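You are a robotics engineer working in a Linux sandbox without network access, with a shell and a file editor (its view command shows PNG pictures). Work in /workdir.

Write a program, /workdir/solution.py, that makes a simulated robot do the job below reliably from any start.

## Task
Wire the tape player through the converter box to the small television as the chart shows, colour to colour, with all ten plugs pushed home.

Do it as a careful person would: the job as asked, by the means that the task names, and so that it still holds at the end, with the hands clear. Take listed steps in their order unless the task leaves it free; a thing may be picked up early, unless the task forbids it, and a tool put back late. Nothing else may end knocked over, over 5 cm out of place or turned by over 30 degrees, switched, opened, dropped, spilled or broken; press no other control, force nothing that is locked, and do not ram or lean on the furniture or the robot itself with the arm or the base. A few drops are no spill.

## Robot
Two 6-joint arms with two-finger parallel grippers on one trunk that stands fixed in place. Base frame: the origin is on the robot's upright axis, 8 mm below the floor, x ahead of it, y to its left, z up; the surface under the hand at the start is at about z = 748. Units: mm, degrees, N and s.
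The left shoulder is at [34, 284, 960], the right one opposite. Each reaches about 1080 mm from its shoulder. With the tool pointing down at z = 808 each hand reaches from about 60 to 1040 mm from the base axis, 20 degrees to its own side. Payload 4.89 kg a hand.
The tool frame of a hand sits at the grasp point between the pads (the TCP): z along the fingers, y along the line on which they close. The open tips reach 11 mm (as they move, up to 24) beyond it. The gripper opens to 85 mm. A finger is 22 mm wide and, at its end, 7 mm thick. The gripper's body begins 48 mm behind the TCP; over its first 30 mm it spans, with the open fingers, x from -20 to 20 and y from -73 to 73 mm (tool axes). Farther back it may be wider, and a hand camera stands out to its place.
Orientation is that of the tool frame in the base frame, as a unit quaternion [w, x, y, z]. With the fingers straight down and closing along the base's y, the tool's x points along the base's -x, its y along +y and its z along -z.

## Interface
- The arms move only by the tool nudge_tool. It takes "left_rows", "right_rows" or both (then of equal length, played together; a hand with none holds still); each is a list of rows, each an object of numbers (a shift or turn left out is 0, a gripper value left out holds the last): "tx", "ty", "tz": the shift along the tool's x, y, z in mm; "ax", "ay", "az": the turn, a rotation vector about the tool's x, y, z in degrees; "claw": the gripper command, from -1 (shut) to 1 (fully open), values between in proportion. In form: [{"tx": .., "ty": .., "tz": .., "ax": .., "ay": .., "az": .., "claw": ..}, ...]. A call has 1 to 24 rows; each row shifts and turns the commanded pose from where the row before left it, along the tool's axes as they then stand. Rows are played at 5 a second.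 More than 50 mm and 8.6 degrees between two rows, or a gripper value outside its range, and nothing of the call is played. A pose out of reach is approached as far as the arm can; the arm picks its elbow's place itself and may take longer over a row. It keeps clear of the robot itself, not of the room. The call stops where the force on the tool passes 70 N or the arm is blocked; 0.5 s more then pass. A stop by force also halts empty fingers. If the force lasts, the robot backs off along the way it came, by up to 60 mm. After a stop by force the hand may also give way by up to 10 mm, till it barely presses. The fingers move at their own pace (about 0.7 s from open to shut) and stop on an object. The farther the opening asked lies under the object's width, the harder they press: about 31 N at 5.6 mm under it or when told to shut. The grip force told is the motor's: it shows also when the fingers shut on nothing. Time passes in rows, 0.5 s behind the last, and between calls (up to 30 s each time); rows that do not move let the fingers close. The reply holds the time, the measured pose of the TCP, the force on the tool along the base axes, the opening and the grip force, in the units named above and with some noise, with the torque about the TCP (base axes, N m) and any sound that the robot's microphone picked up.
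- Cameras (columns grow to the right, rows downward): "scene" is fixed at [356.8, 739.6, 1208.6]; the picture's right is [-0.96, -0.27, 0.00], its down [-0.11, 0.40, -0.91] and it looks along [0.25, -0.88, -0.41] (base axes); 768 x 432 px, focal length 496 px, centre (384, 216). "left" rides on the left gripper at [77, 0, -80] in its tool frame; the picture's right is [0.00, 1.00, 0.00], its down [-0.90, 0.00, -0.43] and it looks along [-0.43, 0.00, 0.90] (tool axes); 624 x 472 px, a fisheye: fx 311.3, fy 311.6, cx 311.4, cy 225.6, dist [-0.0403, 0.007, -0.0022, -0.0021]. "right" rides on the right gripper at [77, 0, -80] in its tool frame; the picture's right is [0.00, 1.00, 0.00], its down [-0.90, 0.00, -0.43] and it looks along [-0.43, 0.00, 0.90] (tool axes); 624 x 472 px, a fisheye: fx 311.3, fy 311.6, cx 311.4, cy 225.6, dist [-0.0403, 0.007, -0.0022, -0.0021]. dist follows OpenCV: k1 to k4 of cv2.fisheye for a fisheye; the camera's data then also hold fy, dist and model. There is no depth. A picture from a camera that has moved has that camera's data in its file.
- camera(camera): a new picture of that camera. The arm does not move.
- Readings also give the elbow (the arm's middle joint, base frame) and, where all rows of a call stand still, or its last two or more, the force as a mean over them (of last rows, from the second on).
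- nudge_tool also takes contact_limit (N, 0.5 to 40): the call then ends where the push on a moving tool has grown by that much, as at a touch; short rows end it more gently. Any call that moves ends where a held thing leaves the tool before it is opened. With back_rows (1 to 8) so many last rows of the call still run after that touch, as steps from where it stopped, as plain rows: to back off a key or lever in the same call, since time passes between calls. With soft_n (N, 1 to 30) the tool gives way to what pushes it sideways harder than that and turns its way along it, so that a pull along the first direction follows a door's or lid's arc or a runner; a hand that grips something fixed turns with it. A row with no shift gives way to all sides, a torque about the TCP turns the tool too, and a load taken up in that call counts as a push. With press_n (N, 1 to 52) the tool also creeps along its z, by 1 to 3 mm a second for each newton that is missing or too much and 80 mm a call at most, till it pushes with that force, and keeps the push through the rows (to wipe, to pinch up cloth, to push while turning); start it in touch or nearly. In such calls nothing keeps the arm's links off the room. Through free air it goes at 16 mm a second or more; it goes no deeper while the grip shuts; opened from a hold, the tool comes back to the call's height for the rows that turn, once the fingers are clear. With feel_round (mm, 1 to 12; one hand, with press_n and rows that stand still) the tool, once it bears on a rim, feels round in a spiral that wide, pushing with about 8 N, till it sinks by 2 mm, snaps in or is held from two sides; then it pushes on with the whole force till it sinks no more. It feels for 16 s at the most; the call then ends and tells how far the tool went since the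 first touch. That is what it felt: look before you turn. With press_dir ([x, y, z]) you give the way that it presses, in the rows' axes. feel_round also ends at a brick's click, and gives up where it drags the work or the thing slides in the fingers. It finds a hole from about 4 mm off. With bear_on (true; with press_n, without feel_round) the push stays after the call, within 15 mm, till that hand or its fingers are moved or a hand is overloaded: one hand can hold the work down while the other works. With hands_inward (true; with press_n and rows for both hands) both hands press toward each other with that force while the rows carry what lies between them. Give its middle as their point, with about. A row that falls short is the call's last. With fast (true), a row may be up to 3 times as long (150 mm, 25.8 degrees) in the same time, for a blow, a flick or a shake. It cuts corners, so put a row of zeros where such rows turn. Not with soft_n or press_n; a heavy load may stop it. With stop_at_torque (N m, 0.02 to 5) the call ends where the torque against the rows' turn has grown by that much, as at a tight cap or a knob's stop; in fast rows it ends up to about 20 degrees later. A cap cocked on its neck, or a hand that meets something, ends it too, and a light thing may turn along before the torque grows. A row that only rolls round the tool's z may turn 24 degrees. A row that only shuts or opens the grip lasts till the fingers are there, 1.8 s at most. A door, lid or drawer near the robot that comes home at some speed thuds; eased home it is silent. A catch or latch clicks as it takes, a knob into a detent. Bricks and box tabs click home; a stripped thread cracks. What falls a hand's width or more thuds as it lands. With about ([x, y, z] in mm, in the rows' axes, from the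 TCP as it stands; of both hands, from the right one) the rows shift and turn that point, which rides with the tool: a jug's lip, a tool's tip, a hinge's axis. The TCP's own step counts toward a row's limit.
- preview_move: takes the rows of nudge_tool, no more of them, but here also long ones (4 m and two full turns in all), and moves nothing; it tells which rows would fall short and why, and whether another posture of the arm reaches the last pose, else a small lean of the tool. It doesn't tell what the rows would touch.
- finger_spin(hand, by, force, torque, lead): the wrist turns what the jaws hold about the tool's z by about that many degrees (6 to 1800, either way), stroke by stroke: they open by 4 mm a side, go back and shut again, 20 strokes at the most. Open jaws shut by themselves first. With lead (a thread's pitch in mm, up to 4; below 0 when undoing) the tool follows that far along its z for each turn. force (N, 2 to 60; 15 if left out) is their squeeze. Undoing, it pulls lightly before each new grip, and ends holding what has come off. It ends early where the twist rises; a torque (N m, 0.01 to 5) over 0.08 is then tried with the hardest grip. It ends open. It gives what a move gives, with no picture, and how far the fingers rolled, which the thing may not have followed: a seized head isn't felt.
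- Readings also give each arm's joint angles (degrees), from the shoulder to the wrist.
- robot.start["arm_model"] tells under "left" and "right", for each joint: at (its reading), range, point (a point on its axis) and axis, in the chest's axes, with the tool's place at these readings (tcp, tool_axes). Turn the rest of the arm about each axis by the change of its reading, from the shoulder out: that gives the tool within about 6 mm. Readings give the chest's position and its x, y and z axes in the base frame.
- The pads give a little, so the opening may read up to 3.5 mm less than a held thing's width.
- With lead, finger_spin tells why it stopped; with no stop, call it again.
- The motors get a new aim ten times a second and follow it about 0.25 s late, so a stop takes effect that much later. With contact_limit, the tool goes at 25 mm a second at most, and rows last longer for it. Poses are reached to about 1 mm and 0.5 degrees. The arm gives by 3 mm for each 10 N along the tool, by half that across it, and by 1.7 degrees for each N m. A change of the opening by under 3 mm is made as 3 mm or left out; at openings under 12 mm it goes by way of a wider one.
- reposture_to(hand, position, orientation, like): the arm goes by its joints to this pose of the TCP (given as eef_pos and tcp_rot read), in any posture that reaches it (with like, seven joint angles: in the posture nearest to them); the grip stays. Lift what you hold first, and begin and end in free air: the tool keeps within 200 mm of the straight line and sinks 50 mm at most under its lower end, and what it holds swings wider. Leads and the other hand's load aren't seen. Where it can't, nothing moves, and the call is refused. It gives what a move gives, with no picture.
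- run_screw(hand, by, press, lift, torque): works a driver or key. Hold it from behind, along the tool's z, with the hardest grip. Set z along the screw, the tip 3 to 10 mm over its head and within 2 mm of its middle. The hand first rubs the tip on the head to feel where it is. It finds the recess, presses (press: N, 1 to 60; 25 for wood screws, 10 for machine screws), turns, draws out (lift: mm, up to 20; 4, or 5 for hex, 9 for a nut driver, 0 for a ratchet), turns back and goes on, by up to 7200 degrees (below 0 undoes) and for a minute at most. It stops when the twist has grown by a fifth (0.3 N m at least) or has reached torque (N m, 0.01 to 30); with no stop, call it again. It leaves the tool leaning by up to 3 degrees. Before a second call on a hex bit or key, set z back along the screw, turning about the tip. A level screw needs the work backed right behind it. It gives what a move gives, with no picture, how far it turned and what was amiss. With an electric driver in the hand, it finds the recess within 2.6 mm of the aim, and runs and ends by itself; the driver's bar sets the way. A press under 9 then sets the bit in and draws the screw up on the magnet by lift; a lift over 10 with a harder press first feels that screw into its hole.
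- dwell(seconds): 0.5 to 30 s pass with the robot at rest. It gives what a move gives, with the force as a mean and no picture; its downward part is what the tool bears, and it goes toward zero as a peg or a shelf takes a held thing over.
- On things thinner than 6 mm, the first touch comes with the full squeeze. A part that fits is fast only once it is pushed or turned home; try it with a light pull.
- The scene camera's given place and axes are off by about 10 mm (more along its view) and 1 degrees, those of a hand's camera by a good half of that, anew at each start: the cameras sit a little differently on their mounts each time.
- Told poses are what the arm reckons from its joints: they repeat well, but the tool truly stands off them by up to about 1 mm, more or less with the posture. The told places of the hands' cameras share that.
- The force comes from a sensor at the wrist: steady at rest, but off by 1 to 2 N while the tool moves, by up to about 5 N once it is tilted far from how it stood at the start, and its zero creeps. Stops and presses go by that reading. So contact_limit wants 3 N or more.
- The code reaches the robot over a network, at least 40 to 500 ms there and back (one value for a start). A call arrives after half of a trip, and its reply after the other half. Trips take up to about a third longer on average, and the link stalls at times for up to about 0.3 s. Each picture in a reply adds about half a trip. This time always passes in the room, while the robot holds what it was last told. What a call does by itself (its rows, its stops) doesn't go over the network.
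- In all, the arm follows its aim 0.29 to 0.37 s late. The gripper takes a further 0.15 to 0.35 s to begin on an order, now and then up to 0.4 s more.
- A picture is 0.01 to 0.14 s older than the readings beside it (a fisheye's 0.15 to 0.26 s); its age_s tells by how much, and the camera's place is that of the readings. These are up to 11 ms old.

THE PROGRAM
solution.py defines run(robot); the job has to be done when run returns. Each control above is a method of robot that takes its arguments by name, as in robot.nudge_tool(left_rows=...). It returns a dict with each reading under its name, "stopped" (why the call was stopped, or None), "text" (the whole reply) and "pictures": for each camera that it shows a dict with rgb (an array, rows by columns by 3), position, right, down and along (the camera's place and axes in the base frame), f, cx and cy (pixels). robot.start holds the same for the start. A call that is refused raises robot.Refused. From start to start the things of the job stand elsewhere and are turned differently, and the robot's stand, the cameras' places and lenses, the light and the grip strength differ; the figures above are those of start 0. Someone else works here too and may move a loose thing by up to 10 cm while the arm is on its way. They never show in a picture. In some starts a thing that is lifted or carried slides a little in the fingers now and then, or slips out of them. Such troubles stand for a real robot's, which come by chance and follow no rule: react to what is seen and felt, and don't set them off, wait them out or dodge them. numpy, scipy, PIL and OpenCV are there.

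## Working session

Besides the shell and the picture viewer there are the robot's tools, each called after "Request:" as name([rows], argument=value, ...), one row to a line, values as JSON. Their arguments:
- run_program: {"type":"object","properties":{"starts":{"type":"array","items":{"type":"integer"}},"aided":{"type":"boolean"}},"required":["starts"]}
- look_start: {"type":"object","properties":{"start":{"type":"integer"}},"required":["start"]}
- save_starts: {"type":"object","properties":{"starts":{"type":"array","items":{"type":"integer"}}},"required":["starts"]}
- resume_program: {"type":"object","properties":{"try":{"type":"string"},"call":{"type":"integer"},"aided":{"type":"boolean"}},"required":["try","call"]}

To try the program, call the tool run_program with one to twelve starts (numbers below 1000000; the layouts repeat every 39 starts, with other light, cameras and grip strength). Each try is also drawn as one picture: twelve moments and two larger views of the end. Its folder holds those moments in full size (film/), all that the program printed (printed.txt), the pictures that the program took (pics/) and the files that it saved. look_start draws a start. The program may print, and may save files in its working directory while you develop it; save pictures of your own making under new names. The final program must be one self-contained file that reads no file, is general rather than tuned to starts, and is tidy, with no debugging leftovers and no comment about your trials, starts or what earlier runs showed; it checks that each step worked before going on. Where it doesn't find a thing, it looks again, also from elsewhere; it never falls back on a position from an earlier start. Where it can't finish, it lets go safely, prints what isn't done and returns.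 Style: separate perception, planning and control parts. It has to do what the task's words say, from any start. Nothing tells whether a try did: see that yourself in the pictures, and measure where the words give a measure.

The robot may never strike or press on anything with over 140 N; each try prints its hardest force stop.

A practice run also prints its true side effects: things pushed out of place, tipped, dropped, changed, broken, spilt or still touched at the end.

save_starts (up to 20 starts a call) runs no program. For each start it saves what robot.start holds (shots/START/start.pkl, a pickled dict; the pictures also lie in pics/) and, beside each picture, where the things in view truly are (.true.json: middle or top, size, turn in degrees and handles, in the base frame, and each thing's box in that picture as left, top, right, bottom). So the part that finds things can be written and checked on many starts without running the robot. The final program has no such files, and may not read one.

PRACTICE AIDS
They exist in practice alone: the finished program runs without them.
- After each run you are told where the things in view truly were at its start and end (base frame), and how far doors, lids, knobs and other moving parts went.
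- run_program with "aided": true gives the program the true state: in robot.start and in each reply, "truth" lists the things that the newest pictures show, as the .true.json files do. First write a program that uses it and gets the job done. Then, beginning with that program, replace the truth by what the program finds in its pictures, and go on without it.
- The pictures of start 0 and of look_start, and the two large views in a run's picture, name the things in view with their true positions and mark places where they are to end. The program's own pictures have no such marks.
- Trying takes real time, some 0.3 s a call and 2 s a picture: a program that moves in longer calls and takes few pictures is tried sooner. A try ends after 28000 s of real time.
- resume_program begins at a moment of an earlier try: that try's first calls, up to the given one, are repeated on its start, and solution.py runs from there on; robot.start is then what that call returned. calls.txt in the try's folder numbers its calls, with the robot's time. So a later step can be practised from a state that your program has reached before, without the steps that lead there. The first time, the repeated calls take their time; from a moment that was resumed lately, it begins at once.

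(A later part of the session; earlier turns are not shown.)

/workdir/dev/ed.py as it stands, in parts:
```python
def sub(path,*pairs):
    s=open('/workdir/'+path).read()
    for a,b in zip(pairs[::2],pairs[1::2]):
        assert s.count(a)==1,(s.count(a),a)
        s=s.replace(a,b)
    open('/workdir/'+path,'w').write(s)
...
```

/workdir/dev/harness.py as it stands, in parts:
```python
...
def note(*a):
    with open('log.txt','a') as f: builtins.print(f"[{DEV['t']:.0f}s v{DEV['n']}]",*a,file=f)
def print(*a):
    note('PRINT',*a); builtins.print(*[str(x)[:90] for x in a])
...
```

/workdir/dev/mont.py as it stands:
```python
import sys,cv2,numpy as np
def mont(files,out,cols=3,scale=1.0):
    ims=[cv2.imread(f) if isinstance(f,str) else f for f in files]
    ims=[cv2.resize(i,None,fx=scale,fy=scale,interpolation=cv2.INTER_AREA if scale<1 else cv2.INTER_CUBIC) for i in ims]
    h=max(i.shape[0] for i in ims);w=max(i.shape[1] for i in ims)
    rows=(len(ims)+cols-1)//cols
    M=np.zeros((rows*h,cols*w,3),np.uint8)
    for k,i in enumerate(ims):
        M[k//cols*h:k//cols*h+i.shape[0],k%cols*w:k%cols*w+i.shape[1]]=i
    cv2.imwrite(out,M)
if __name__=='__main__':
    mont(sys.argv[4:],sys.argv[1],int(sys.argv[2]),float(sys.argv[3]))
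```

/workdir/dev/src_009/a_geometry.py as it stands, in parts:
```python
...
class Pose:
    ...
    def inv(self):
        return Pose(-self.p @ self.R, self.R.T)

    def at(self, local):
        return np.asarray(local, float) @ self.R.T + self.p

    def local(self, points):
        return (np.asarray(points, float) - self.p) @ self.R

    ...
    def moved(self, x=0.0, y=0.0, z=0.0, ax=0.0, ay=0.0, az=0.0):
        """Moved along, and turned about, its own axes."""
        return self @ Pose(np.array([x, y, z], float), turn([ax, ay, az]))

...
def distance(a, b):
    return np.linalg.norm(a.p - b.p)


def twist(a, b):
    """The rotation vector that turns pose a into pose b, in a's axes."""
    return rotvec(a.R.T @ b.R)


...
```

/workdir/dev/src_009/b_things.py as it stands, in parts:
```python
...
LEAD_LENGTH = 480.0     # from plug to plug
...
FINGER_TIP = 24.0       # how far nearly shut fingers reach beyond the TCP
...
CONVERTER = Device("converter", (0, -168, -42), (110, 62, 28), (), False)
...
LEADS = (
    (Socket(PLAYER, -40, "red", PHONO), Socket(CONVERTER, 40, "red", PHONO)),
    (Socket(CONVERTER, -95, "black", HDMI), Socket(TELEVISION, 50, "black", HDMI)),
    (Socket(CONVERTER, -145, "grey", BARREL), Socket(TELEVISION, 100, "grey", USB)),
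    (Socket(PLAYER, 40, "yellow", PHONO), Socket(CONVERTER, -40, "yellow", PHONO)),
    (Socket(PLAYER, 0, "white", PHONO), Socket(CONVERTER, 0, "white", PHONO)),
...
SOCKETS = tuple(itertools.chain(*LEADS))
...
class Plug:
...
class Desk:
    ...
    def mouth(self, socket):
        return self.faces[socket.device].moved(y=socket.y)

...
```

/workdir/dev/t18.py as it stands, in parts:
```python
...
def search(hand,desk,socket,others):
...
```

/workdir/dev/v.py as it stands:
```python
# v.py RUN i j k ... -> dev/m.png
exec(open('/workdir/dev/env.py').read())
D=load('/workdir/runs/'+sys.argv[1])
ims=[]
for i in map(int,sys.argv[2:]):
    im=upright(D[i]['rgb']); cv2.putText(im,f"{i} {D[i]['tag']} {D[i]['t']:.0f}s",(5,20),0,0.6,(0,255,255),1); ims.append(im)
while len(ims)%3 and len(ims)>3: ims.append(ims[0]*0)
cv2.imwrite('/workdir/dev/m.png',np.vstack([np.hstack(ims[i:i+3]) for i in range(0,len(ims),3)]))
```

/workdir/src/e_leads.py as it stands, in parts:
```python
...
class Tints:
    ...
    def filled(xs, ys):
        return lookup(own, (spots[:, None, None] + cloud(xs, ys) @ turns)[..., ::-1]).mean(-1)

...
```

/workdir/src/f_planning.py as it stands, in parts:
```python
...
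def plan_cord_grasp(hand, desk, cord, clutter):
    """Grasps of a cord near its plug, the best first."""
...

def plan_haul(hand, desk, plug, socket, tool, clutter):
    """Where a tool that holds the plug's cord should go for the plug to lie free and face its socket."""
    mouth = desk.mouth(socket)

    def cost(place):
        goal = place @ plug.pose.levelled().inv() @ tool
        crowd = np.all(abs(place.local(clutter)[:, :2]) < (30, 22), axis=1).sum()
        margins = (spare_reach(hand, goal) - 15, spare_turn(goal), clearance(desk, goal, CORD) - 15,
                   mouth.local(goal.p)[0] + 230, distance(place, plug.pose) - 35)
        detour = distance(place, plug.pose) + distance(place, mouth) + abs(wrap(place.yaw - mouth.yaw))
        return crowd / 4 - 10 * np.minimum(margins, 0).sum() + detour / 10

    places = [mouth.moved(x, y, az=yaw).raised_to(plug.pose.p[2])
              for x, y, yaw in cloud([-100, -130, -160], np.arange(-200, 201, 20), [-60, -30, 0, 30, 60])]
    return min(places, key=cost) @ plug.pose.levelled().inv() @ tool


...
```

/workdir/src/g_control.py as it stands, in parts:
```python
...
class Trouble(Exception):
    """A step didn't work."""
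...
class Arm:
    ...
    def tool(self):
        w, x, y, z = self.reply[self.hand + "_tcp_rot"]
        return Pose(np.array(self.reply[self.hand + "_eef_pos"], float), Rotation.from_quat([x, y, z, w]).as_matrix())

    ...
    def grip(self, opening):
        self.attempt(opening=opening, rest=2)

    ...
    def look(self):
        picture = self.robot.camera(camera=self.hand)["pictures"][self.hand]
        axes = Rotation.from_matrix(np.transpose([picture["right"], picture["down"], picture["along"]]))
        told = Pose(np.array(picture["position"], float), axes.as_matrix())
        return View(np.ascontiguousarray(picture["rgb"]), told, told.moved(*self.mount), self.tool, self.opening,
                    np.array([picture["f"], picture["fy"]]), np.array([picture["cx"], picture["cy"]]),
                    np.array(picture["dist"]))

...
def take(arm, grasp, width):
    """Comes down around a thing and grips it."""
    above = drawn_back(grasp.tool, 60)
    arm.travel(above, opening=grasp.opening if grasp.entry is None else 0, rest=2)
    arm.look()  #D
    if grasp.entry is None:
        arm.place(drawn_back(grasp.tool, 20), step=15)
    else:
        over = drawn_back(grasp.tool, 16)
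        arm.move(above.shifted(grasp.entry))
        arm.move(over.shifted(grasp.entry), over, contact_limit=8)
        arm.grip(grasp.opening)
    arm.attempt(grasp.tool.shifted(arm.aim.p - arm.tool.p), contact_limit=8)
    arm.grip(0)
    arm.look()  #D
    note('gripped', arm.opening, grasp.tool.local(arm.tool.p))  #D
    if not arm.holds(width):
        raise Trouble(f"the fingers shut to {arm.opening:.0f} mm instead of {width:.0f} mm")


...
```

```bash
cd /workdir && cat > dev/grips.py <<'EOF'
import re,glob,sys
rows=[]
for f in sorted(glob.glob('runs/0*/log.txt')):
    if int(f[5:8])<int(sys.argv[1]): continue
    L=open(f).read().splitlines()
    for i,l in enumerate(L):
        m=re.search(r'gripped ([\d.]+) \[(.*?)\]',l)
        if m:
            v=[float(x) for x in m[2].split()]
            stop='STOP' in L[i-1]
            nxt=next((x for x in L[i+1:i+14] if 'PRINT' in x or 'held' in x or 'overview' in x),'')
            rows.append((v[2],f[5:-8],float(m[1]),v[:2],stop,nxt[:70]))
print(len(rows))
for r in sorted(rows)[:22]: print(*r)
print([r[:3] for r in rows if 'shut to' in r[5]])
EOF
python dev/grips.py 7
```

```text
383
-10.97 009_start3 0.0 [-0.22, 1.33] True [539s v102] PRINT yellow lead: the fingers shut to 0 mm instead of 12 
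-9.41 013_start20 2.3 [-2.62, 1.81] False [664s v138] PRINT grey lead: the fingers shut to 2 mm instead of 12 mm
-7.89 014_start4 0.0 [-0.98, 0.79] True [334s v62] PRINT black lead: the fingers shut to 0 mm instead of 21 mm
-7.61 014_start23 4.3 [-3.45, 2.33] False [964s v146] PRINT white lead: the fingers shut to 4 mm instead of 12 m
-5.86 014_start23 0.0 [-0.45, 0.06] True [390s v62] PRINT black lead: the fingers shut to 0 mm instead of 21 mm
-4.88 013_start14 13.2 [-2.25, -0.04] True [879s v135] PRINT white lead: stopped in row 2 (right hand): the force
-4.73 014_start8 2.9 [-2.13, 0.85] False [536s v98] PRINT yellow lead: the fingers shut to 3 mm instead of 12 m
-4.29 009_start3 11.5 [0.06, -0.25] True [184s v44] held 0.93 nose [ 0.1 -0.6  0.3] TRUE [-0.4  0.1  0.6] pitch
-3.39 009_start17 21.2 [0.0, -1.17] True [335s v64] held 0.96 nose [ 1.   0.1 -0.4] TRUE [2.4 0.1 1.7] pitch -5
-3.07 009_start3 12.0 [0.02, 0.67] True [399s v80] held 0.97 nose [0.5 0.3 0.9] TRUE [1.1 0.2 1. ] pitch 2 nos
-2.98 007_start26 0.0 [-0.52, -0.7] False [633s v141] PRINT yellow lead: the fingers shut to 0 mm on a plug of 1
-2.81 007_start26 12.0 [-0.57, -0.26] True [552s v123] held 0.97 [ 0.12  0.44 -0.56] [ 0.   -1.55  0.02] nose [0.
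-2.32 014_start22 12.3 [-0.7, 0.64] False [837s v124] held 0.97 nose [ 0.3 -0.3  0.7] TRUE [ 1.3 -0.2  0.5] pitc
-2.24 009_start3 21.3 [-1.35, -1.68] False [337s v68] held 0.98 nose [-0.6 -0.1  0.2] TRUE [-2.3  0.5 -0.5] pitch
-2.11 009_start19 12.1 [-0.88, 0.02] False [1492s v227] held 0.89 nose [-0.3  0.2 -0. ] TRUE [ 0.9  0.1 -0.1] pit
-1.92 013_start38 21.1 [-1.79, -0.61] False [324s v64] held 0.98 nose [0.5 0.1 1. ] TRUE [ 1.2 -0.2  1.1] pitch 3 
-1.91 007_start26 12.0 [-1.72, -1.49] False [674s v152] held 0.93 [-0.03 -0.37 -0.25] [-0.   -1.12  0.33] nose [-0
-1.77 013_start20 12.4 [-1.95, 1.61] False [771s v161] PRINT grey lead: stopped in row 1 (right hand): the force 
-1.77 013_start23 12.4 [-0.93, -1.21] False [1118s v183] held 0.94 nose [ 0.9 -0.2  2. ] TRUE [ 5.2 -0.1  0.3] pit
-1.44 009_start26 2.0 [-0.55, 0.23] False [524s v99] PRINT yellow lead: the fingers shut to 2 mm instead of 12 m
-1.24 007_start3 21.3 [-0.09, 0.15] False [324s v72] held 0.95 [1.82 0.11 2.58] [ 0.   -2.66  0.48] nose [1.79 0
-1.18 007_start3 12.0 [-0.98, 0.21] False [390s v85] held 0.85 [1.56 0.51 2.57] [-0.   -9.54  0.65] nose [1.2  0
[(-2.98, '007_start26', 0.0), (-1.44, '009_start26', 2.0), (-10.97, '009_start3', 0.0), (-9.41, '013_start20', 2.3), (-5.86, '014_start23', 0.0), (-7.61, '014_start23', 4.3), (-7.89, '014_start4', 0.0), (-4.73, '014_start8', 2.9)]
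```

```bash
cd /workdir && W=200 dev/lg 014_start2 | sed -n 1,30p; cat > dev/t24.py <<'EOF'
import sys,pickle,numpy as np,glob
def load(p):
    f=open(p,'rb')
    while True:
        try: yield pickle.load(f)
        except EOFError: return
quiet={'measure_desk','find_device','find_mouth','find_plugs','examine','confirm'}
for run in sorted(glob.glob('runs/0*/views.pkl')):
    if int(run[5:8])<int(sys.argv[1]): continue
    seen={}; prev=None
    for i,v in enumerate(load(run)):
        if 'tag' not in v: break
        first_take=v['tag']=='take' and prev!='take'
        if (v['tag'] not in quiet and not first_take) or (prev not in quiet): seen={}
        now={}
        for t in v['truth'] or []:
            if 'centre' in t and 'plug' not in t['name']: now[t['name']]=np.array(t['centre'])
        for k,c in now.items():
            if k in seen and np.linalg.norm(seen[k]-c)>8: print(run[5:-10],i,v['tag'],round(v['t']),k,seen[k],c)
            seen[k]=c
        prev=v['tag']
EOF
python dev/t24.py 7
```

```text
[29s v8] desk right [-0.92 -2.83 -3.49 0.28 0.33 -0.05] [823.96 93.3 788.66] 4.350888760848101
[34s v9] find television 0.83 [851.75 -269.87 788.66] 3.9
[63s v17] desk left [1.08 -5.24 -5. -0.07 -0.14 -0.36] [824.5 92.72 788.25] 4.248984745576017
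[68s v18] overview ['phono [700 2 752] y-16 p-1 s0.94 err[-1.2 0.6 -0.8] -1 -1', 'phono [729 108 752] y-15 p-1 s0.94 err[-1.1 -0.4 -0.8] -0 -1']
[68s v18] ===== red plug in the player left
[74s v20] mouth 0.91 [-0.33 0.04 -0.] 0.1
[85s v24] close ['phono [730 108 752] y-15 p1 s0.97 err[-0.5 -0.4 -0.7] -0 1']
[85s v24] grasp open 28 snags 0 cost -2 tilt 15 entry None cord 29 tries 1
[97s v26] gripped 12.5 [-0.11 0.19 -0.02]
[112s v28] held 0.96 nose [0.1 0. 0.5] TRUE [1.3 0.5 0.4] pitch 0 nose [1.3 0.4 0.4]
[138s v28] eased [14.6 -0.8 0.4] [-5.2 1. 0.6]
[138s v29] push 0 0 home 13.9 TRUE [0.1 0.4 0.2] pitch -0 nose [0.1 0.2 0.1]
[147s v30] overview ['phono [701 6 752] y-46 p-0 s0.93 err[-4. 0.4 -0.8] -1 -0', 'phono [787 239 752] y7 p1 s0.70 FALSE']
[147s v30] ===== red plug in the converter left
[152s v32] mouth 1.0 [-0.23 0.02 -0.04] 0.0
[163s v36] close ['phono [702 4 752] y-45 p1 s0.97 err[-1.5 0.3 -0.9] -0 1']
[163s v36] grasp open 28 snags 0 cost -2 tilt 15 entry None cord 29 tries 1
[178s v38] gripped 12.5 [-0.28 -0.2 -0.06]
[192s v40] held 0.95 nose [0.3 -0.2 0.8] TRUE [1.1 -0.1 0.5] pitch -1 nose [1.1 -1.2 0.1]
[216s v40] eased [12.9 -0.4 0.7] [-5.1 -0.9 1.2]
[216s v41] push 0 0 home 12.4 TRUE [1. 0.6 0.3] pitch -2 nose [1. 0.4 -0.5]
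[229s v42] overview ['hdmi [722 -162 753] y-28 p0 s0.97 err[-0.1 0.2 -0.4] 0 0', 'hdmi [774 -65 753] y-27 p-0 s0.96 err[0.3 0.8 -0.4] 1 -0', 'hdmi [528 -251 753] y-90 p5 s0.68 FALSE']
[229s v42] ===== black plug in the converter right
[236s v44] mouth 1.0 [-0.5 0.06 -0.01] 0.0
[246s v48] close ['hdmi [774 -64 752] y-27 p1 s0.98 err[0. 1.1 -0.7] 1 1']
[246s v48] grasp open 37 snags 0 cost -2 tilt 15 entry None cord 29 tries 1
[259s v50] gripped 20.8 [0.11 -0.74 -0.34]
[272s v52] held 0.98 nose [0.1 0.1 -0.1] TRUE [-0.2 -0.6 -0.4] pitch -1 nose [-0.2 -0.7 -0.7]
[295s v52] eased [9.8 0.2 0.6] [-1.4 2.7 -1.1]
[295s v53] push 0 0 home 9.1 TRUE [-0.7 -0.7 -0.2] pitch -1 nose [-0.7 -0.8 -0.6]
009_start17 153 find_mouth 951 black picture lead [ 641. -204.  752.] [ 648. -195.  752.]
009_start17 153 find_mouth 951 grey power lead [ 633. -209.  753.] [ 646. -199.  753.]
013_start23 185 find_mouth 1166 yellow video lead [818.  44. 819.] [783.  38. 790.]
013_start23 185 find_mouth 1166 red audio lead [761.  16. 773.] [757.  22. 769.]
```

```bash
cd /workdir && cat src/d_devices.py src/e_leads.py
```

```text
# ====================================================================== perception: devices

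FINE = 0.25     # mm for each pixel of a drawn face


def hue(rgb):
    """Logarithms of red over green and of blue over green."""
    log = np.log(np.asarray(rgb, np.float32) + 3)
    return log[..., ::2] - log[..., 1:2]


def socket_colour(samples):
    r, g, b = np.median(samples, axis=0) + 1.0
    return "red" if g < 0.55 * r else "yellow" if b < 0.55 * g else "white"


def discs(view):
    """Pixel positions of round red, white and yellow spots."""
    red = blur(view.rgb[..., 0], 0.8)
    found = {"red": [], "white": [], "yellow": []}
    for level in (45, 55, 70, 90, 115, 150):
        contours, _ = cv2.findContours((red > level).astype(np.uint8), cv2.RETR_LIST, cv2.CHAIN_APPROX_NONE)
        for contour in contours:
            area = cv2.contourArea(contour)
            if not 25 < area < 2500:
                continue
            middle, (a, b), _ = cv2.fitEllipse(contour)
            if not 0.9 < area / (np.pi * a * b / 4 + 1e-6) < 1.1 or b > 3 * a:
                continue
            ring = lookup(view.rgb, middle + 0.7 * (contour[:, 0] - middle))
            alike = found[socket_colour(ring)]
            if np.median(ring[:, 0]) + 1 >= level and all(np.hypot(*(other - middle)) > 3 for other in alike):
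                alike.append(np.array(middle))
    return found


def rough_faces(view):
    """The faces of the converter and the player, from their rows of three coloured sockets."""
    spots, best = discs(view), {}
    for trio in itertools.product(spots["red"], spots["white"], spots["yellow"]):
        rays = view.rays(trio)
        if rays[:, 2].max() > -0.1:
            continue
        level = rays / -rays[:, 2:]
        red, white, yellow = view.pose.p + level * 80 / (np.linalg.norm(level[0] - level[2]) + 1e-6)
        error = np.linalg.norm((red + yellow) / 2 - white)
        device, left = (CONVERTER, red - yellow) if red[1] > yellow[1] else (PLAYER, yellow - red)
        yaw = yaw_of(left) - 90
        if abs(yaw) < 35 and 735 < white[2] < 835 and error < best.get(device, (5.0,))[0]:
            best[device] = (error, Pose(white, heading(yaw)))
    return {device: face for device, (_, face) in best.items()}


def face_points(y, z):
    """Points of a face as an image: rows along y, columns along z."""
    return grid([0], y, z)[0]


def socket_look(kind, y, z):
    """Brightness of a socket at these offsets from its middle."""
    radius = np.hypot(y, z)
    if kind is PHONO:
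        return 1.0 * (radius < 9.5) * (radius > 2.1)
    hole = radius < 3.0 if kind is BARREL else (abs(y) < kind.metal[0][:, 1].max() + 0.2) & (abs(z) < 2.5)
    return 0.3 * ((abs(y) < 13) & (abs(z) < 8)) - 0.9 * hole


@lru_cache
def face_look(device, pitch):
    """Points and brightness of the part of a face that bears its sockets and marks."""
    marks = np.array(device.marks)
    points = face_points(np.arange(marks[:, 0].min() - 12, marks[:, 1].max() + 12, FINE),
                         np.arange(-28, marks[:, 3].max() + 10, FINE))
    y, z = points[..., 1], points[..., 2]
    image = sum(value * ((y0 < y) & (y < y1) & (z0 < z) & (z < z1)) for y0, y1, z0, z1, value in marks)
    image += sum(socket_look(s.kind, y - s.y, z) for s in SOCKETS if s.device is device)
    skip = round(pitch / FINE)
    return points[::skip, ::skip], detail(blur(image, skip / 2)[::skip, ::skip], pitch)


def detail(image, pitch):
    return blur(image, 1.0 / pitch) - blur(image, 6.0 / pitch)


def face_detail(view, face, points, pitch):
    pixels = view.project(face.at(points))
    return detail(lookup(view.relief, pixels), pitch) * (blur(lookup(view.clear, pixels), 4 / pitch) > 0.95)


def search_face(view, device, guess, span):
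    """The best match of a device's face within span of a guess: its quality and pose."""
    pitch = 2.5
    points, look = face_look(device, pitch)
    extra = round(span / pitch)
    strip = face_points(points[0, 0, 1] + pitch * np.arange(-extra, len(points) + extra), points[0, :, 2])
    best = (-1.0, guess)
    for x, yaw in cloud(np.arange(-span, span + 1, 5), np.arange(-25, 26, 5)):
        face = guess.moved(x=x, az=yaw)
        match = cv2.matchTemplate(face_detail(view, face, strip, pitch), look, cv2.TM_CCOEFF)[:, 0]
        if match.max() > best[0]:
            best = (match.max(), face.moved(y=pitch * (match.argmax() - extra)))
    return refine_face([view], device, best[1])


def refine_face(views, device, guess):
    points, look = face_look(device, 1.0)

    def mismatch(step):
        face = guess.moved(step[0], step[1], az=step[2])
        seen = [face_detail(view, face, points, 1.0) for view in views]
        return -np.mean([np.sum(s * look) / (np.linalg.norm(s) * np.linalg.norm(look) + 1e-6) for s in seen])

    fit = minimize(mismatch, np.zeros(3), method="Nelder-Mead",
                   options=dict(initial_simplex=2 * np.eye(4, 3), xatol=0.05, fatol=1e-4))
    return -fit.fun, guess.moved(fit.x[0], fit.x[1], az=fit.x[2])


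def socket_pixel(view, mouth, kind, span=6.0):
    """Where the picture shows an empty socket that is expected near mouth; None if it shows none."""
    def offsets(margin):
        y, z = (12, 12) if kind is PHONO else (16, 11)
        return face_points(*(np.arange(-half - margin, half + margin + FINE / 2, FINE) for half in (y, z)))

    pixels = view.project(mouth.at(offsets(span)))
    if view.sample(view.clear, mouth.at(offsets(0))).mean() < 0.98:
        return None
    look = blur(socket_look(kind, offsets(0)[..., 1], offsets(0)[..., 2]), 0.6 / FINE)
    match = cv2.matchTemplate(lookup(view.relief, pixels), look, cv2.TM_CCOEFF_NORMED)
    if match.max() < (0.85 if kind is PHONO else 0.6):
        return None
    peak = np.maximum(match - match.max() + 0.03, 0)
    y, z = np.tensordot(peak, grid(*map(np.arange, peak.shape))) / peak.sum() * FINE - span
    return view.project(mouth.at([0, y, z]))


def calibrate(views):
    """How the camera sits on its mount, and the desk, from many views of the coloured sockets.

    Returns None unless the views settle both.
    """
    guess, sightings = {}, []
    for view in views:
        for device, face in rough_faces(view).items():
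            guess.setdefault(device, []).append([*face.p, face.yaw])
            for socket in SOCKETS:
                if socket.device is device and socket.kind is PHONO:
                    pixel = socket_pixel(view, face.moved(y=socket.y), PHONO)
                    if pixel is not None:
                        sightings.append((view, socket, pixel))
    if min(sum(s.device is device for _, s, _ in sightings) for device in (CONVERTER, PLAYER)) < 10:
        return None

    def desk_of(x):
        return Desk({CONVERTER: Pose(x[6:9], heading(x[9])), PLAYER: Pose(x[10:13], heading(x[13]))})

    def corrected(x):
        return {view: replace(view, pose=view.told.moved(*x[:6])) for view in views}

    def misfit(x):
        desk, fixed = desk_of(x), corrected(x)
        errors = [fixed[view].project(desk.mouth(socket).p) - pixel for view, socket, pixel in sightings]
        return np.concatenate([*errors, x[:3] / 25, x[3:6] / 3])

    start = np.r_[np.zeros(6), np.median(guess[CONVERTER], axis=0), np.median(guess[PLAYER], axis=0)]
    fit = least_squares(misfit, start, loss="soft_l1", f_scale=0.3)
    if np.median(abs(fit.fun)) > 0.4:
        return None
    desk, fixed = desk_of(fit.x), corrected(fit.x)
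    white = [fixed[view].sample(view.rgb, desk.mouth(socket).at(cone(0, 0, 13)))
             for view, socket, _ in sightings if socket.colour == "white"]
    desk.white = np.median(np.concatenate(white), axis=0)
    return fit.x[:6], desk


def pinpoint(views, mouth, socket):
    """The mouth of an empty socket, placed by the views that show it; None if there is none."""
    sightings = [(view, socket_pixel(view, mouth, socket.kind)) for view in views]
    sightings = [(view, pixel) for view, pixel in sightings if pixel is not None]
    colours = {socket_colour(view.sample(view.rgb, mouth.at(cone(0, 0, 11)))) for view, _ in sightings}
    if not sightings or (socket.kind is PHONO and socket.colour not in colours):
        return None

    def misfit(step):
        errors = [view.project(mouth.at(step)) - pixel for view, pixel in sightings]
        return np.concatenate([*errors, step * (0.05, 0.05, 2.0)])

    return mouth.moved(*least_squares(misfit, np.zeros(3)).x)


# ====================================================================== perception: leads

SHADES = {"red": 0, "yellow": 1, "black": 2, "grey": 3, "white": 3}
LIGHTNESS = {"black": (-3.0, -0.55), "grey": (-0.35, 0.08), "white": (0.06, 3.0)}   # as Tints.light tells it


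@dataclass(frozen=True, eq=False)
class Tints:
    """How much each pixel of a view looks like each shade of lead rather than like the table."""
    view: View
    known: np.ndarray       # 1 where neither the gripper nor a device fills the pixel
    shades: np.ndarray
    light: np.ndarray       # logarithm of the brightness, against the table around it and the white sockets

    def sample(self, points):
        """The shades at these points; nan where the view can't tell."""
        pixels = self.view.project(points)
        return np.where(lookup(self.known, pixels)[..., None] > 0.9, lookup(self.shades, pixels), np.nan)

    def without(self, parts):
        """The same, but blind where the view shows these convex parts."""
        return replace(self, known=self.known * ~self.view.covered(parts, 3))


def local_mean(image, weight, fallback):
    small = [blur(cv2.resize(a.astype(np.float32), None, fx=0.25, fy=0.25, interpolation=cv2.INTER_AREA), 4)
             for a in (image * weight[..., None], weight)]
    mean = (small[0] + 1e-3 * fallback) / (small[1][..., None] + 1e-3)
    return cv2.resize(mean, image.shape[1::-1])


def standing_out(signal, least):
    """1 where a signal is near its peak in the neighbourhood, if that peak is about least or more."""
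    peak = cv2.dilate(blur(signal, 0.7), np.ones((7, 7), np.uint8))
    return ramp(signal / np.maximum(peak, least), 0.2, 0.8)


def shade_maps(rgb, table, neutral):
    shift, to_neutral = hue(rgb) - hue(table), neutral - hue(table)
    redness, light, _ = np.moveaxis(np.log((rgb + 3) / (table + 3)), -1, 0)
    plain = np.sum(shift * to_neutral, -1) / np.maximum(np.sum(to_neutral ** 2, -1), 0.04)
    not_red = ramp(shift[..., 0], 0.35, 0.15)
    red = standing_out(np.minimum(shift[..., 0], 0.9), 0.55)
    yellow = standing_out(np.minimum(0.6 * np.minimum(light, 0.1) - shift[..., 1], 0.9) * not_red, 0.45)
    black = np.maximum(ramp(redness - 0.25 * np.clip(plain, -1, 0.4), -0.4, -0.85),
                       ramp(plain, 0.2, 0.8) * ramp(redness, -0.1, -0.4)) * not_red
    pale = ramp(plain * (1 + 0.6 * ramp(light, 0.0, 0.4)), 0.2, 0.85) * ramp(light, -0.75, -0.35)
    return np.dstack([red, yellow, black, pale]).astype(np.float32)


def tints_of(view, desk):
    rgb = blur(view.rgb, 0.7)
    known = (view.clear > 0) & (view.sight[..., 2] < -0.2)
    for device, face in desk.faces.items():
        known &= ~view.shows_box(face, np.subtract(device.low, 2), np.add(device.high, 2))
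    ground = desk.faces[CONVERTER].local(view.on_level(view.pixels[::4, ::4], desk.table))
    ahead = cv2.resize(-ground[..., 0], known.shape[::-1])
    known &= ahead > -90
    middle = known & (ahead > 0) & (ahead < 240)
    table = np.median(rgb[middle if middle.sum() > 5000 else view.clear > 0], axis=0)
    neutral = hue(desk.white) + np.float32([-0.05, 0.06])
    bare = known & (np.linalg.norm(hue(rgb) - hue(table), axis=-1) < 0.5 * np.linalg.norm(hue(table) - neutral))
    table = local_mean(rgb, cv2.erode(bare.astype(np.uint8), np.ones((5, 5), np.uint8)), table)
    light = np.log((rgb[..., 1] + 3) / np.sqrt((table[..., 1] + 3) * desk.white[1]))
    return Tints(view, known.astype(np.float32), shade_maps(rgb, table, neutral), light.astype(np.float32))


def plug_candidates(tints, colour, kind, middle, span):
    """Plugs that seem to lie level within span (x, y) of middle, the likeliest first."""
    ground = middle + grid(np.arange(-span[0], span[0]), np.arange(-span[1], span[1]), [0])[:, :, 0]
    shades = np.array([t.sample(ground) for t in tints])
    taken = np.fmin.reduce(shades.max(-1))
    crowd = cv2.blur(np.nan_to_num(taken, nan=0.45), (61, 61))
    own = np.nan_to_num(np.clip(np.fmax.reduce(shades[..., SHADES[colour]]), 0.4 * taken, taken), nan=0.15)
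    spots = 2 * np.argwhere(((cv2.blur(own, (9, 9)) > 0.6) & (crowd < 0.55))[::2, ::2])
    if not len(spots):
        return []
    yaws = np.arange(-180, 180, 7.5)
    turns = np.array([heading(yaw)[:2, :2].T for yaw in yaws])

    def filled(xs, ys):
        return lookup(own, (spots[:, None, None] + cloud(xs, ys) @ turns)[..., ::-1]).mean(-1)

    half, along = kind.width / 2, np.linspace(-10, 10, 5)
    body = np.minimum(*(filled(along, side * np.array([1.5, half - 2])) for side in (-1, 1)))
    flank = np.maximum(*(filled(along, side * (half + np.array([4, 9, 14]))) for side in (-1, 1)))
    neck = filled([3 - kind.tail, -3 - kind.tail], [-8, 8])
    cord = filled(-kind.tail - np.linspace(-4, 20, 7), [0])
    ahead = filled(kind.nose + np.linspace(5, 20, 4), [-2, 2])
    scores = body - 0.6 * flank + 0.4 * (cord - neck - ahead)
    return distinct([Plug(colour, kind, Pose(ground[tuple(spot)], heading(yaws[score.argmax()])), score.max())
                     for spot, score in zip(spots, scores) if score.max() > 0.55])


def silhouette(view, parts, pixels, swell):
    """How much of each of these pixels the convex parts cover, once grown by swell pixels."""
    outside = []
    for part in parts:
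        corners = view.project(part)
        corners = corners[cv2.convexHull(corners.astype(np.float32), returnPoints=False)[:, 0]]
        normals = unit((np.roll(corners, -1, 0) - corners)[:, ::-1] * (1, -1))
        outside.append((normals @ pixels.T - np.sum(normals * corners, 1)[:, None]).max(0))
    return 0.5 - 0.5 * np.tanh(np.min(outside, axis=0) - swell)


def fit_plug(plug, tints, freedom, in_hand=False):
    """Fits the plug's outline to the views. The score tells how well it fits.

    freedom says how far it may be off along and about its axes. The pose of a plug in the hand
    is in the tool's frame.
    """
    patches = []
    for t in tints:
        view = replace(t.view, pose=t.view.tool.inv() @ t.view.pose) if in_hand else t.view
        scale = view.focal[0] / np.linalg.norm(plug.pose.p - view.pose.p)
        area = view.covered(plug.parts[:-1], round(6 * scale)) & (t.known > 0)
        metal = view.covered(map(plug.pose.at, plug.kind.metal), round(3 * scale))[area]
        shades = t.shades[area]
        own = np.maximum(shades[:, SHADES[plug.colour]], shades[:, 2:].max(1) * metal)
        if plug.colour == "grey":   # its shaded side looks dark, but never as dark as a black cord
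            own = shades[:, 2:].max(1) * ramp(cv2.erode(t.light, None)[area], -1.05, -0.75)
        patches.append((view, t.view.pixels[area], own, ramp(shades.max(1) - own, 0.6, 0.2)))
    own, weight = (np.concatenate([patch[i] for patch in patches]) for i in (2, 3))
    leeway = np.r_[freedom, 0.7]

    def drawn(x):
        parts = plug.moved(*x[:6]).parts
        return np.concatenate([silhouette(view, parts, pixels, x[6]) for view, pixels, _, _ in patches])

    fit = least_squares(lambda x: np.r_[weight * (drawn(x) - own), 2 * x / leeway], np.zeros(7),
                        x_scale=leeway, xtol=1e-3, ftol=1e-3, max_nfev=25)
    size = np.sum(weight * drawn(fit.x))
    return replace(plug.moved(*fit.x[:6]), score=(size - 2 * fit.cost) / (size + 10))


def settle_plug(plug, tints, table):
    """A candidate fitted to the views; marked down if it has no cord, the wrong lightness, or faces the robot."""
    rise, pitch, roll = (4, 15, 8) if len(tints) > 1 else (0.5, 3, 1)
    for _ in range(2):
        plug = fit_plug(plug, tints, (6, 6, rise, roll if plug.kind.flat else 0.1, pitch, 20))
    if plug.score < 0.6:
        return plug
    light = lightness(tints, plug)
    expected = np.clip(light, *LIGHTNESS.get(plug.colour, (light, light)))
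    cordless = ramp(thin_length(tints, plug.colour, trace_cord(tints, plug, table, 75)), 35, 10)
    backward = ramp(abs(plug.pose.yaw), 90, 140)
    return replace(plug, score=plug.score - 0.5 * abs(light - expected) - 0.15 * cordless - 0.05 * backward)


def lightness(tints, plug):
    """How light the plug is where no cord of another shade covers it."""
    spots = plug.pose.at(cloud(np.linspace(2 - plug.kind.tail, -2, 8), [-1.5, 0, 1.5], [0]))
    light = np.array([t.view.sample(t.light, spots) for t in tints])
    own = np.array([t.view.sample(t.shades, spots)[:, SHADES[plug.colour]] for t in tints])
    return np.median(light[own >= 0.7 * own.max()])


def thin_length(tints, colour, line):
    """Over what length a traced line has this colour, with nothing of it beside it."""
    beside = 1.5 * np.cross(np.diff(line, axis=0), UP)
    shades = np.array([t.sample([line[1:], line[1:] + beside, line[1:] - beside])[..., SHADES[colour]] for t in tints])
    return 5 * np.sum((np.fmax.reduce(shades[:, 0]) > 0.35) & (np.fmin.reduce(shades[:, 1:].max(1)) < 0.4))


def loose_plugs(tints, desk, colour, kinds, middle, span, hints=()):
    """The plugs of a colour that lie within span (x, y) of middle, the surest first."""
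    tints = [t.without(part for socket in desk.filled for part in desk.plug_in(socket).parts) for t in tints]
    candidates = [plug for kind in kinds for plug in plug_candidates(tints, colour, kind, middle, span)[:5]]
    fitted = [settle_plug(plug, tints, desk.table) for plug in (*candidates, *hints)]
    fitted += [settle_plug(plug.moved(az=180), tints, desk.table) for plug in fitted if plug.score > 0.5]
    fitted = [doubted(plug, tints, desk) for plug in distinct(fitted) if plug.score > 0.62]
    return distinct([plug for plug in fitted if plug.score > 0.62])


def doubted(plug, tints, desk):
    """The plug, marked down if a loose plug of another lead of its shade fits better there."""
    rivals = {(s.colour, s.kind) for s in SOCKETS if s not in desk.filled and s.colour != plug.colour
              and (SHADES[s.colour], s.kind.flat) == (SHADES[plug.colour], plug.kind.flat)}
    scores = [settle_plug(Plug(*rival, plug.pose), tints, desk.table).score for rival in rivals]
    return replace(plug, score=2 * plug.score - max([plug.score, *scores]))


def distinct(plugs):
    kept = []
    for plug in sorted(plugs, key=lambda p: -p.score):
        if not any(same_place(other, plug) for other in kept):
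            kept.append(plug)
    return kept


def same_place(a, b):
    return np.linalg.norm(a.pose.local(b.pose.p) / (30, 11, 30)) < 1


def held_plug(tints, plug):
    """The plug's pose in the tool's frame, from views that show it before different parts of the table."""
    shades = np.fmin.reduce([np.where(t.known[..., None] > 0, t.shades, np.nan) for t in tints])
    merged = [replace(tints[0], shades=np.nan_to_num(shades), known=np.max([t.known for t in tints], axis=0))]
    steady = fit_plug(plug, merged, (1.5, 0.7, 1.0, 0.1, 3, 1), in_hand=True)
    slid = max((fit_plug(plug.moved(x=x), merged, (5, 0.7, 1.0, 0.1, 12, 1), in_hand=True) for x in (-7, 0, 7)),
               key=lambda fitted: fitted.score)
    if steady.score < 0.9 and slid.score > steady.score + 0.05:
        return slid
    return replace(steady, pose=between(plug.pose, steady.pose, 0.5))


def seated_plug(tints, plug):
    """A plug that should be home in its socket, as the views show it."""
    fits = [fit_plug(plug.moved(x=x), tints, (8, 3, 2, 0.1, 2, 2)) for x in (0, -6)]
    return max(fits, key=lambda fitted: fitted.score)


def trace_cord(tints, plug, table, length):
    """Points 5 mm apart along a plug's cord, as far as the views show it."""
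    bends = 0.2 * cloud([-1, 0, 1], [-1, 0, 1], [-1, 0, 1])
    paths = plug.pose.at([[[5 - plug.kind.tail, 0, 0], [-plug.kind.tail, 0, 0]]])
    seen = np.ones((1, 2))
    while 5 * len(paths[0]) < length:
        ways = unit(unit(paths[:, -1] - paths[:, -2])[:, None] + bends)
        ends = (paths[:, -1, None] + 5 * ways).reshape(-1, 3)
        ends[:, 2] = np.maximum(ends[:, 2], table + CORD / 2)
        shades = np.nan_to_num(np.array([t.sample(ends) for t in tints]), nan=0.3)
        evidence = np.maximum(shades[..., SHADES[plug.colour]], 0.5 * shades.max(-1)).mean(0)
        evidence -= np.tile(np.sum(bends ** 2, 1), len(paths))
        order = np.argsort(-np.repeat(seen.sum(1), len(bends)) - evidence)
        best = order[np.sort(np.unique(np.round(ends[order] / 1.2), axis=0, return_index=True)[1])[:60]]
        paths = np.concatenate([paths[best // len(bends)], ends[best, None]], 1)
        seen = np.c_[seen[best // len(bends)], evidence[best]]
    return paths[0, 1:np.cumsum(seen[0] - 0.45).argmax() + 1]


def clutter_around(tints, plug, cord, table):
    """Points near a plug that something other than itself and its cord fills."""
    own = plug.parts + [(cord[i:i + 2, None] + brick(-2, 2, CORD, CORD)).reshape(-1, 3) for i in range(len(cord) - 1)]
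    span = np.arange(-170, 171, 2)
    points = plug.pose.raised_to(table).p + cloud(span, span, np.arange(2, 70, 2))
    witnesses = np.zeros(len(points))
    for t in tints:
        taken = t.without(own).sample(points).max(-1)
        points, witnesses = points[~(taken < 0.5)], (witnesses + (taken >= 0.5))[~(taken < 0.5)]
    return points[witnesses >= 2]
```

View /workdir/runs/014_start11/film.png

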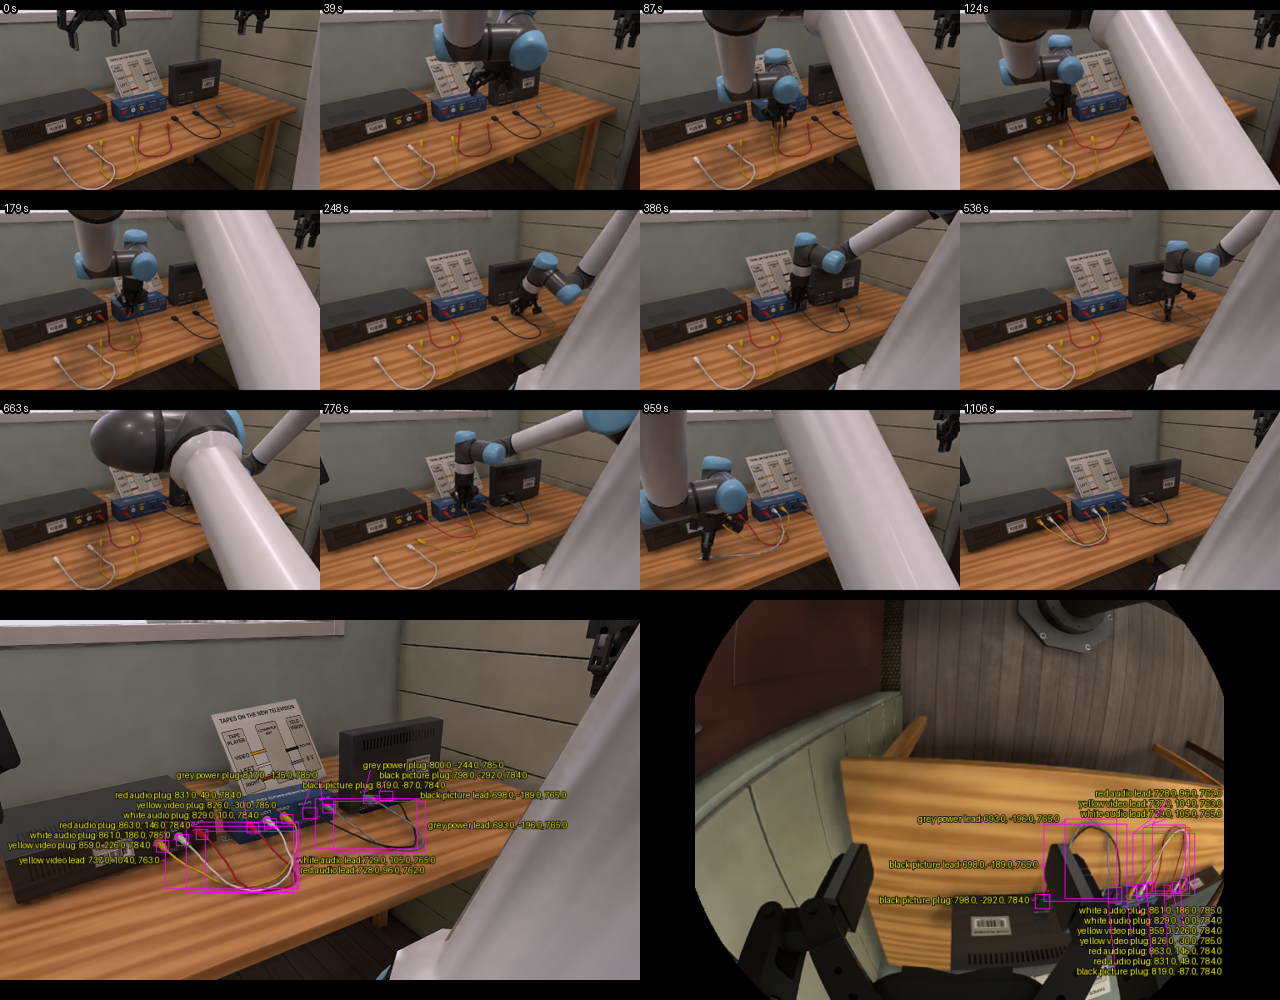

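```bash
cd /workdir && cat > dev/t25.py <<'EOF'
exec(open('/workdir/dev/env.py').read())
D=load('runs/014_start11')
for i in (92,93):
    d=D[i]; tip=d['view'].tool.at([0,0,FINGER_TIP]); desk=d['desk']
    print(i,tip,[ (l[0].colour,round(sum(np.linalg.norm(desk.mouth(s).p-tip) for s in l))) for l in LEADS], desk.faces[CONVERTER].local(tip))
print([t for t in D[0]['truth'] if 'lead' in t['name']][:2])
for run in ('014_start20','014_start23'):
    D=load('runs/'+run)
    for i,d in enumerate(D):
        if d['tag']=='haul':
            for d in D[i-1:i+1]:
                tip=d['view'].tool.at([0,0,FINGER_TIP]); desk=d['desk']
                print(run,i,tip,[ (l[0].colour,round(sum(np.linalg.norm(desk.mouth(s).p-tip) for s in l))) for l in LEADS if desk.filled.issuperset(l)])
EOF
python dev/t25.py; python dev/v.py 014_start11 88 92 93 && cp dev/m.png dev/m1.png;  python dev/v.py 014_start20 119 123 124 && python -c "
import cv2,numpy as np
cv2.imwrite('dev/m.png',np.vstack([cv2.imread(f'dev/{n}.png') for n in ('m1','m')]))"; grep "v9[1-4]\]" runs/014_start11/log.txt | cut -c1-230;  grep "v12[2-4]\]" runs/014_start20/log.txt | cut -c1-230
```

```text
92 [ 765.46 -286.64  743.53] [('red', 798), ('black', 288), ('grey', 254), ('yellow', 798), ('white', 798)] [ -57.45 -299.88  -41.44]
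93 [ 641.94 -227.46  748.13] [('red', 787), ('black', 439), ('grey', 403), ('yellow', 792), ('white', 788)] [-184.34 -248.31  -36.84]
[{'name': 'white audio lead', 'centre': [611.0, 281.0, 747.0], 'corners': [[706.0, 347.0, 749.0], [544.0, 306.0, 745.0], [560.0, 231.0, 749.0], [710.0, 237.0, 750.0]], 'top_z': 750.0}, {'name': 'yellow video lead', 'centre': [609.0, 194.0, 745.0], 'corners': [[560.0, 251.0, 745.0], [537.0, 187.0, 745.0], [677.0, 104.0, 749.0], [721.0, 205.0, 749.0]], 'top_z': 749.0}]
014_start20 133 [644.69 122.05 733.63] [('red', 463), ('black', 778), ('grey', 774), ('yellow', 516)]
014_start20 133 [663.31 106.86 736.43] [('red', 425), ('black', 731), ('grey', 727), ('yellow', 484)]
014_start23 71 [ 676.6  -104.11  741.63] [('red', 508)]
014_start23 71 [ 716.8  -113.74  744.73] [('red', 458)]
014_start23 159 [651.34  85.82 741.63] [('red', 480), ('black', 801), ('grey', 795), ('yellow', 536)]
014_start23 159 [732.6   80.76 745.24] [('red', 326), ('black', 716), ('grey', 713), ('yellow', 404)]
[508s v91] close ['barrel [ 806 -368  748] y-77 p-1 s0.98 err[-0.8  0.8 -0.7] 3 -1']
[508s v91] grasp None cord 29 tries 1
[508s v91] HAUL open 20.0 snags 0 cost 18 tilt 3 entry [10.   17.32  0.  ] [-88.52 -22.18  -6.58] by [-127.62   58.85    0.  ] [ -3.87   0.   -73.91]
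[523s v93] gripped 3.2 [-0.19  0.06  0.02]
[532s v93]   STOP stopped in row 12 (right hand): the force on the tool changed by as much as was asked; the commanded pose now lies on the row's li [ 7.51 -2.47  0.54]
[668s v122] close ['phono [727 154 741] y1 p-1 s0.96 err[-0.2  0.3  0.5] 1 1']
[668s v122] grasp open 22 snags 0 cost 15 tilt 13 entry [ -0. -12.   0.] cord 21 tries 1
[683s v124] gripped 12.4 [-0.08 -0.05 -0.08]
[693s v124]   STOP stopped in row 4 (left hand): the force on the tool changed by as much as was asked; the commanded pose now lies on the row's line [-0.3 -0.5 -0.8]
[693s v124]   SHORT left [  3.83 -30.56   2.57] ["left joints allow a turn about the tool's z of", 'stopped in row 4 (left hand)']
[694s v124]   STOP stopped in row 1 (left hand): the force on the tool changed by as much as was asked; the commanded pose now lies on the row's line [ 1.8  2.3 -1.8]
[694s v124]   SHORT left [  0.73 -24.46   1.67] ["left joints allow a turn about the tool's z of", 'stopped in row 1 (left hand)']
[696s v124]   STOP stopped in row 1 (left hand): the force on the tool changed by as much as was asked; the commanded pose now lies on the row's line [ 0.6  0.8 -1.5]
[696s v124]   SHORT left [  0.93 -19.56   0.87] ["left joints allow a turn about the tool's z of", 'stopped in row 1 (left hand)']
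[711s v124] PRINT white lead: the lead is held back
```

View /workdir/dev/m.png

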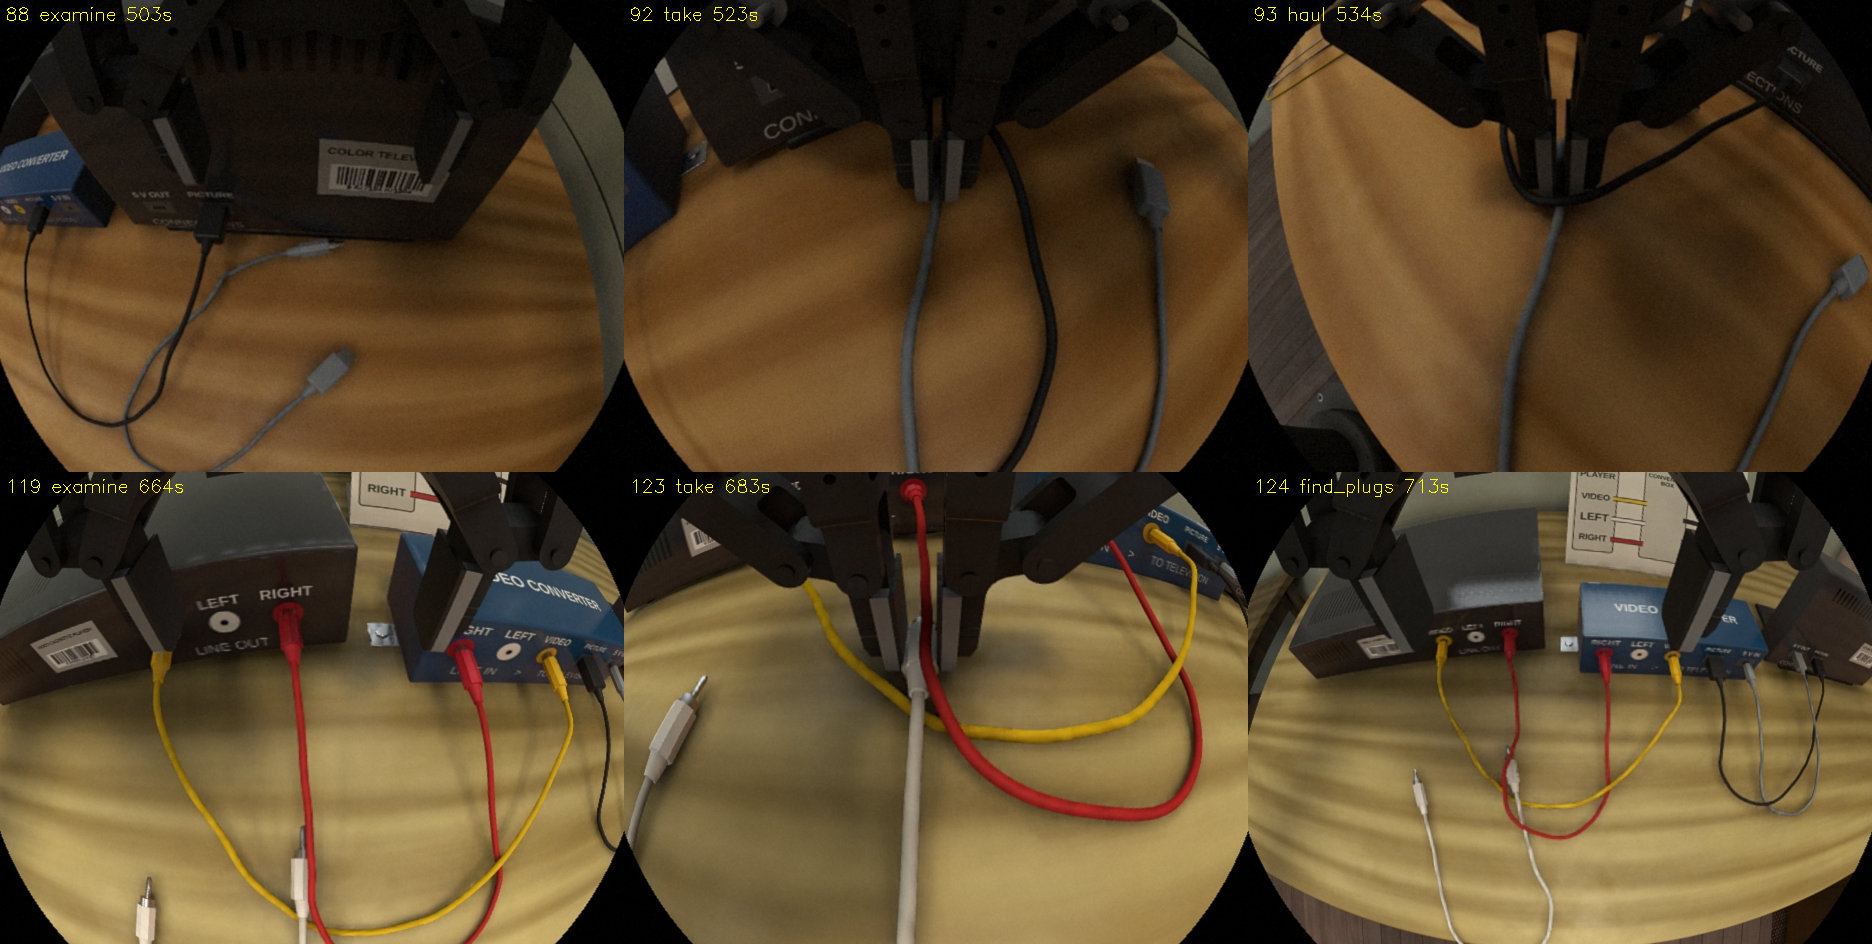

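```bash
cd /workdir && cp -r src dev/src_014 && python - <<'EOF'
exec(open('dev/ed.py').read())
sub('src/f_planning.py','''def plan_haul(hand, desk, plug, socket, tool, clutter):
    """Where a tool that holds the plug's cord should go for the plug to lie free and face its socket."""
    mouth = desk.mouth(socket)
''','''def loop_slack(desk, tool):
    """How far each wired lead would be from taut if it ran around the fingers."""
    return np.array([LEAD_LENGTH - 70 - sum(distance(tool.moved(z=FINGER_TIP), desk.mouth(s)) for s in lead)
                     for lead in LEADS if desk.filled.issuperset(lead)])


def plan_haul(hand, desk, plug, socket, tool, clutter):
    """Where a tool that holds the plug's cord should go for the plug to lie free and face its socket."""
    mouth, inside = desk.mouth(socket), loop_slack(desk, tool) > 0
''','''                   mouth.local(goal.p)[0] + 230, distance(place, plug.pose) - 35)''',
'''                   mouth.local(goal.p)[0] + 230, distance(place, plug.pose) - 35, *loop_slack(desk, goal)[inside])''')
sub('src/g_control.py','''contact_limit=8)
    arm.grip(0)
    arm.look()  #D''','''contact_limit=8)
    note('landed', grasp.tool.local(arm.tool.p))  #D
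    if grasp.tool.local(arm.tool.p)[2] < -4:
        raise Trouble("the fingers came down on something")
    arm.grip(0)
    arm.look()  #D''')
EOF
python build.py && cat > dev/t26.py <<'EOF'
exec(open('/workdir/dev/env.py').read())
def items(p):
    f=open(p,'rb')
    while True:
        try: yield pickle.load(f)
        except EOFError: return
for run,n,si,hand in (('014_start11',91,4,'right'),('014_start20',131,9,'left'),('014_start23',69,2,'right'),('014_start2',24,0,'left')):
    D=load('runs/'+run); d=[x for x in items(f'runs/{run}/data.pkl') if x['tag']=='pick' and x['n']==n][0]
    desk=D[n-1]['desk']; _,c,k,p,R,s=d['plug']; plug=Plug(c,SOCKETS[si].kind,Pose(p,R),s)
    g=plan_cord_grasp(hand,desk,d['cord'],d['clutter'])[0]
    t=time.time(); goal=plan_haul(hand,desk,plug,SOCKETS[si],g.tool,d['clutter'])
    P=goal@g.tool.inv()@plug.pose
    print(run,goal.p-g.tool.p,twist(g.tool,goal),loop_slack(desk,goal),desk.mouth(SOCKETS[si]).local(P.p),round(P.yaw),time.time()-t)
EOF
python dev/t26.py
```

```text
1689 lines
014_start11 [-104.23   55.75    0.  ] [  -5.44    0.   -103.87] [-360.77    0.29] [-100.    -40.    -36.66] 27 0.16098380088806152
014_start20 [ 21.45 -15.11   0.  ] [ 0.7  -0.   13.36] [ -13.07 -320.01 -315.95  -72.09] [-100.    100.    -34.83] 3 0.19249701499938965
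014_start23 [40.22 -8.24  0.  ] [ 4.1  -0.   78.27] [-48.12] [-100.     20.    -35.24] -4 0.13675284385681152
014_start2 [ 18.37 -51.57   0.  ] [ -1.07   0.   -20.36] [] [-100.   -160.    -36.23] 5 0.12197160720825195
```

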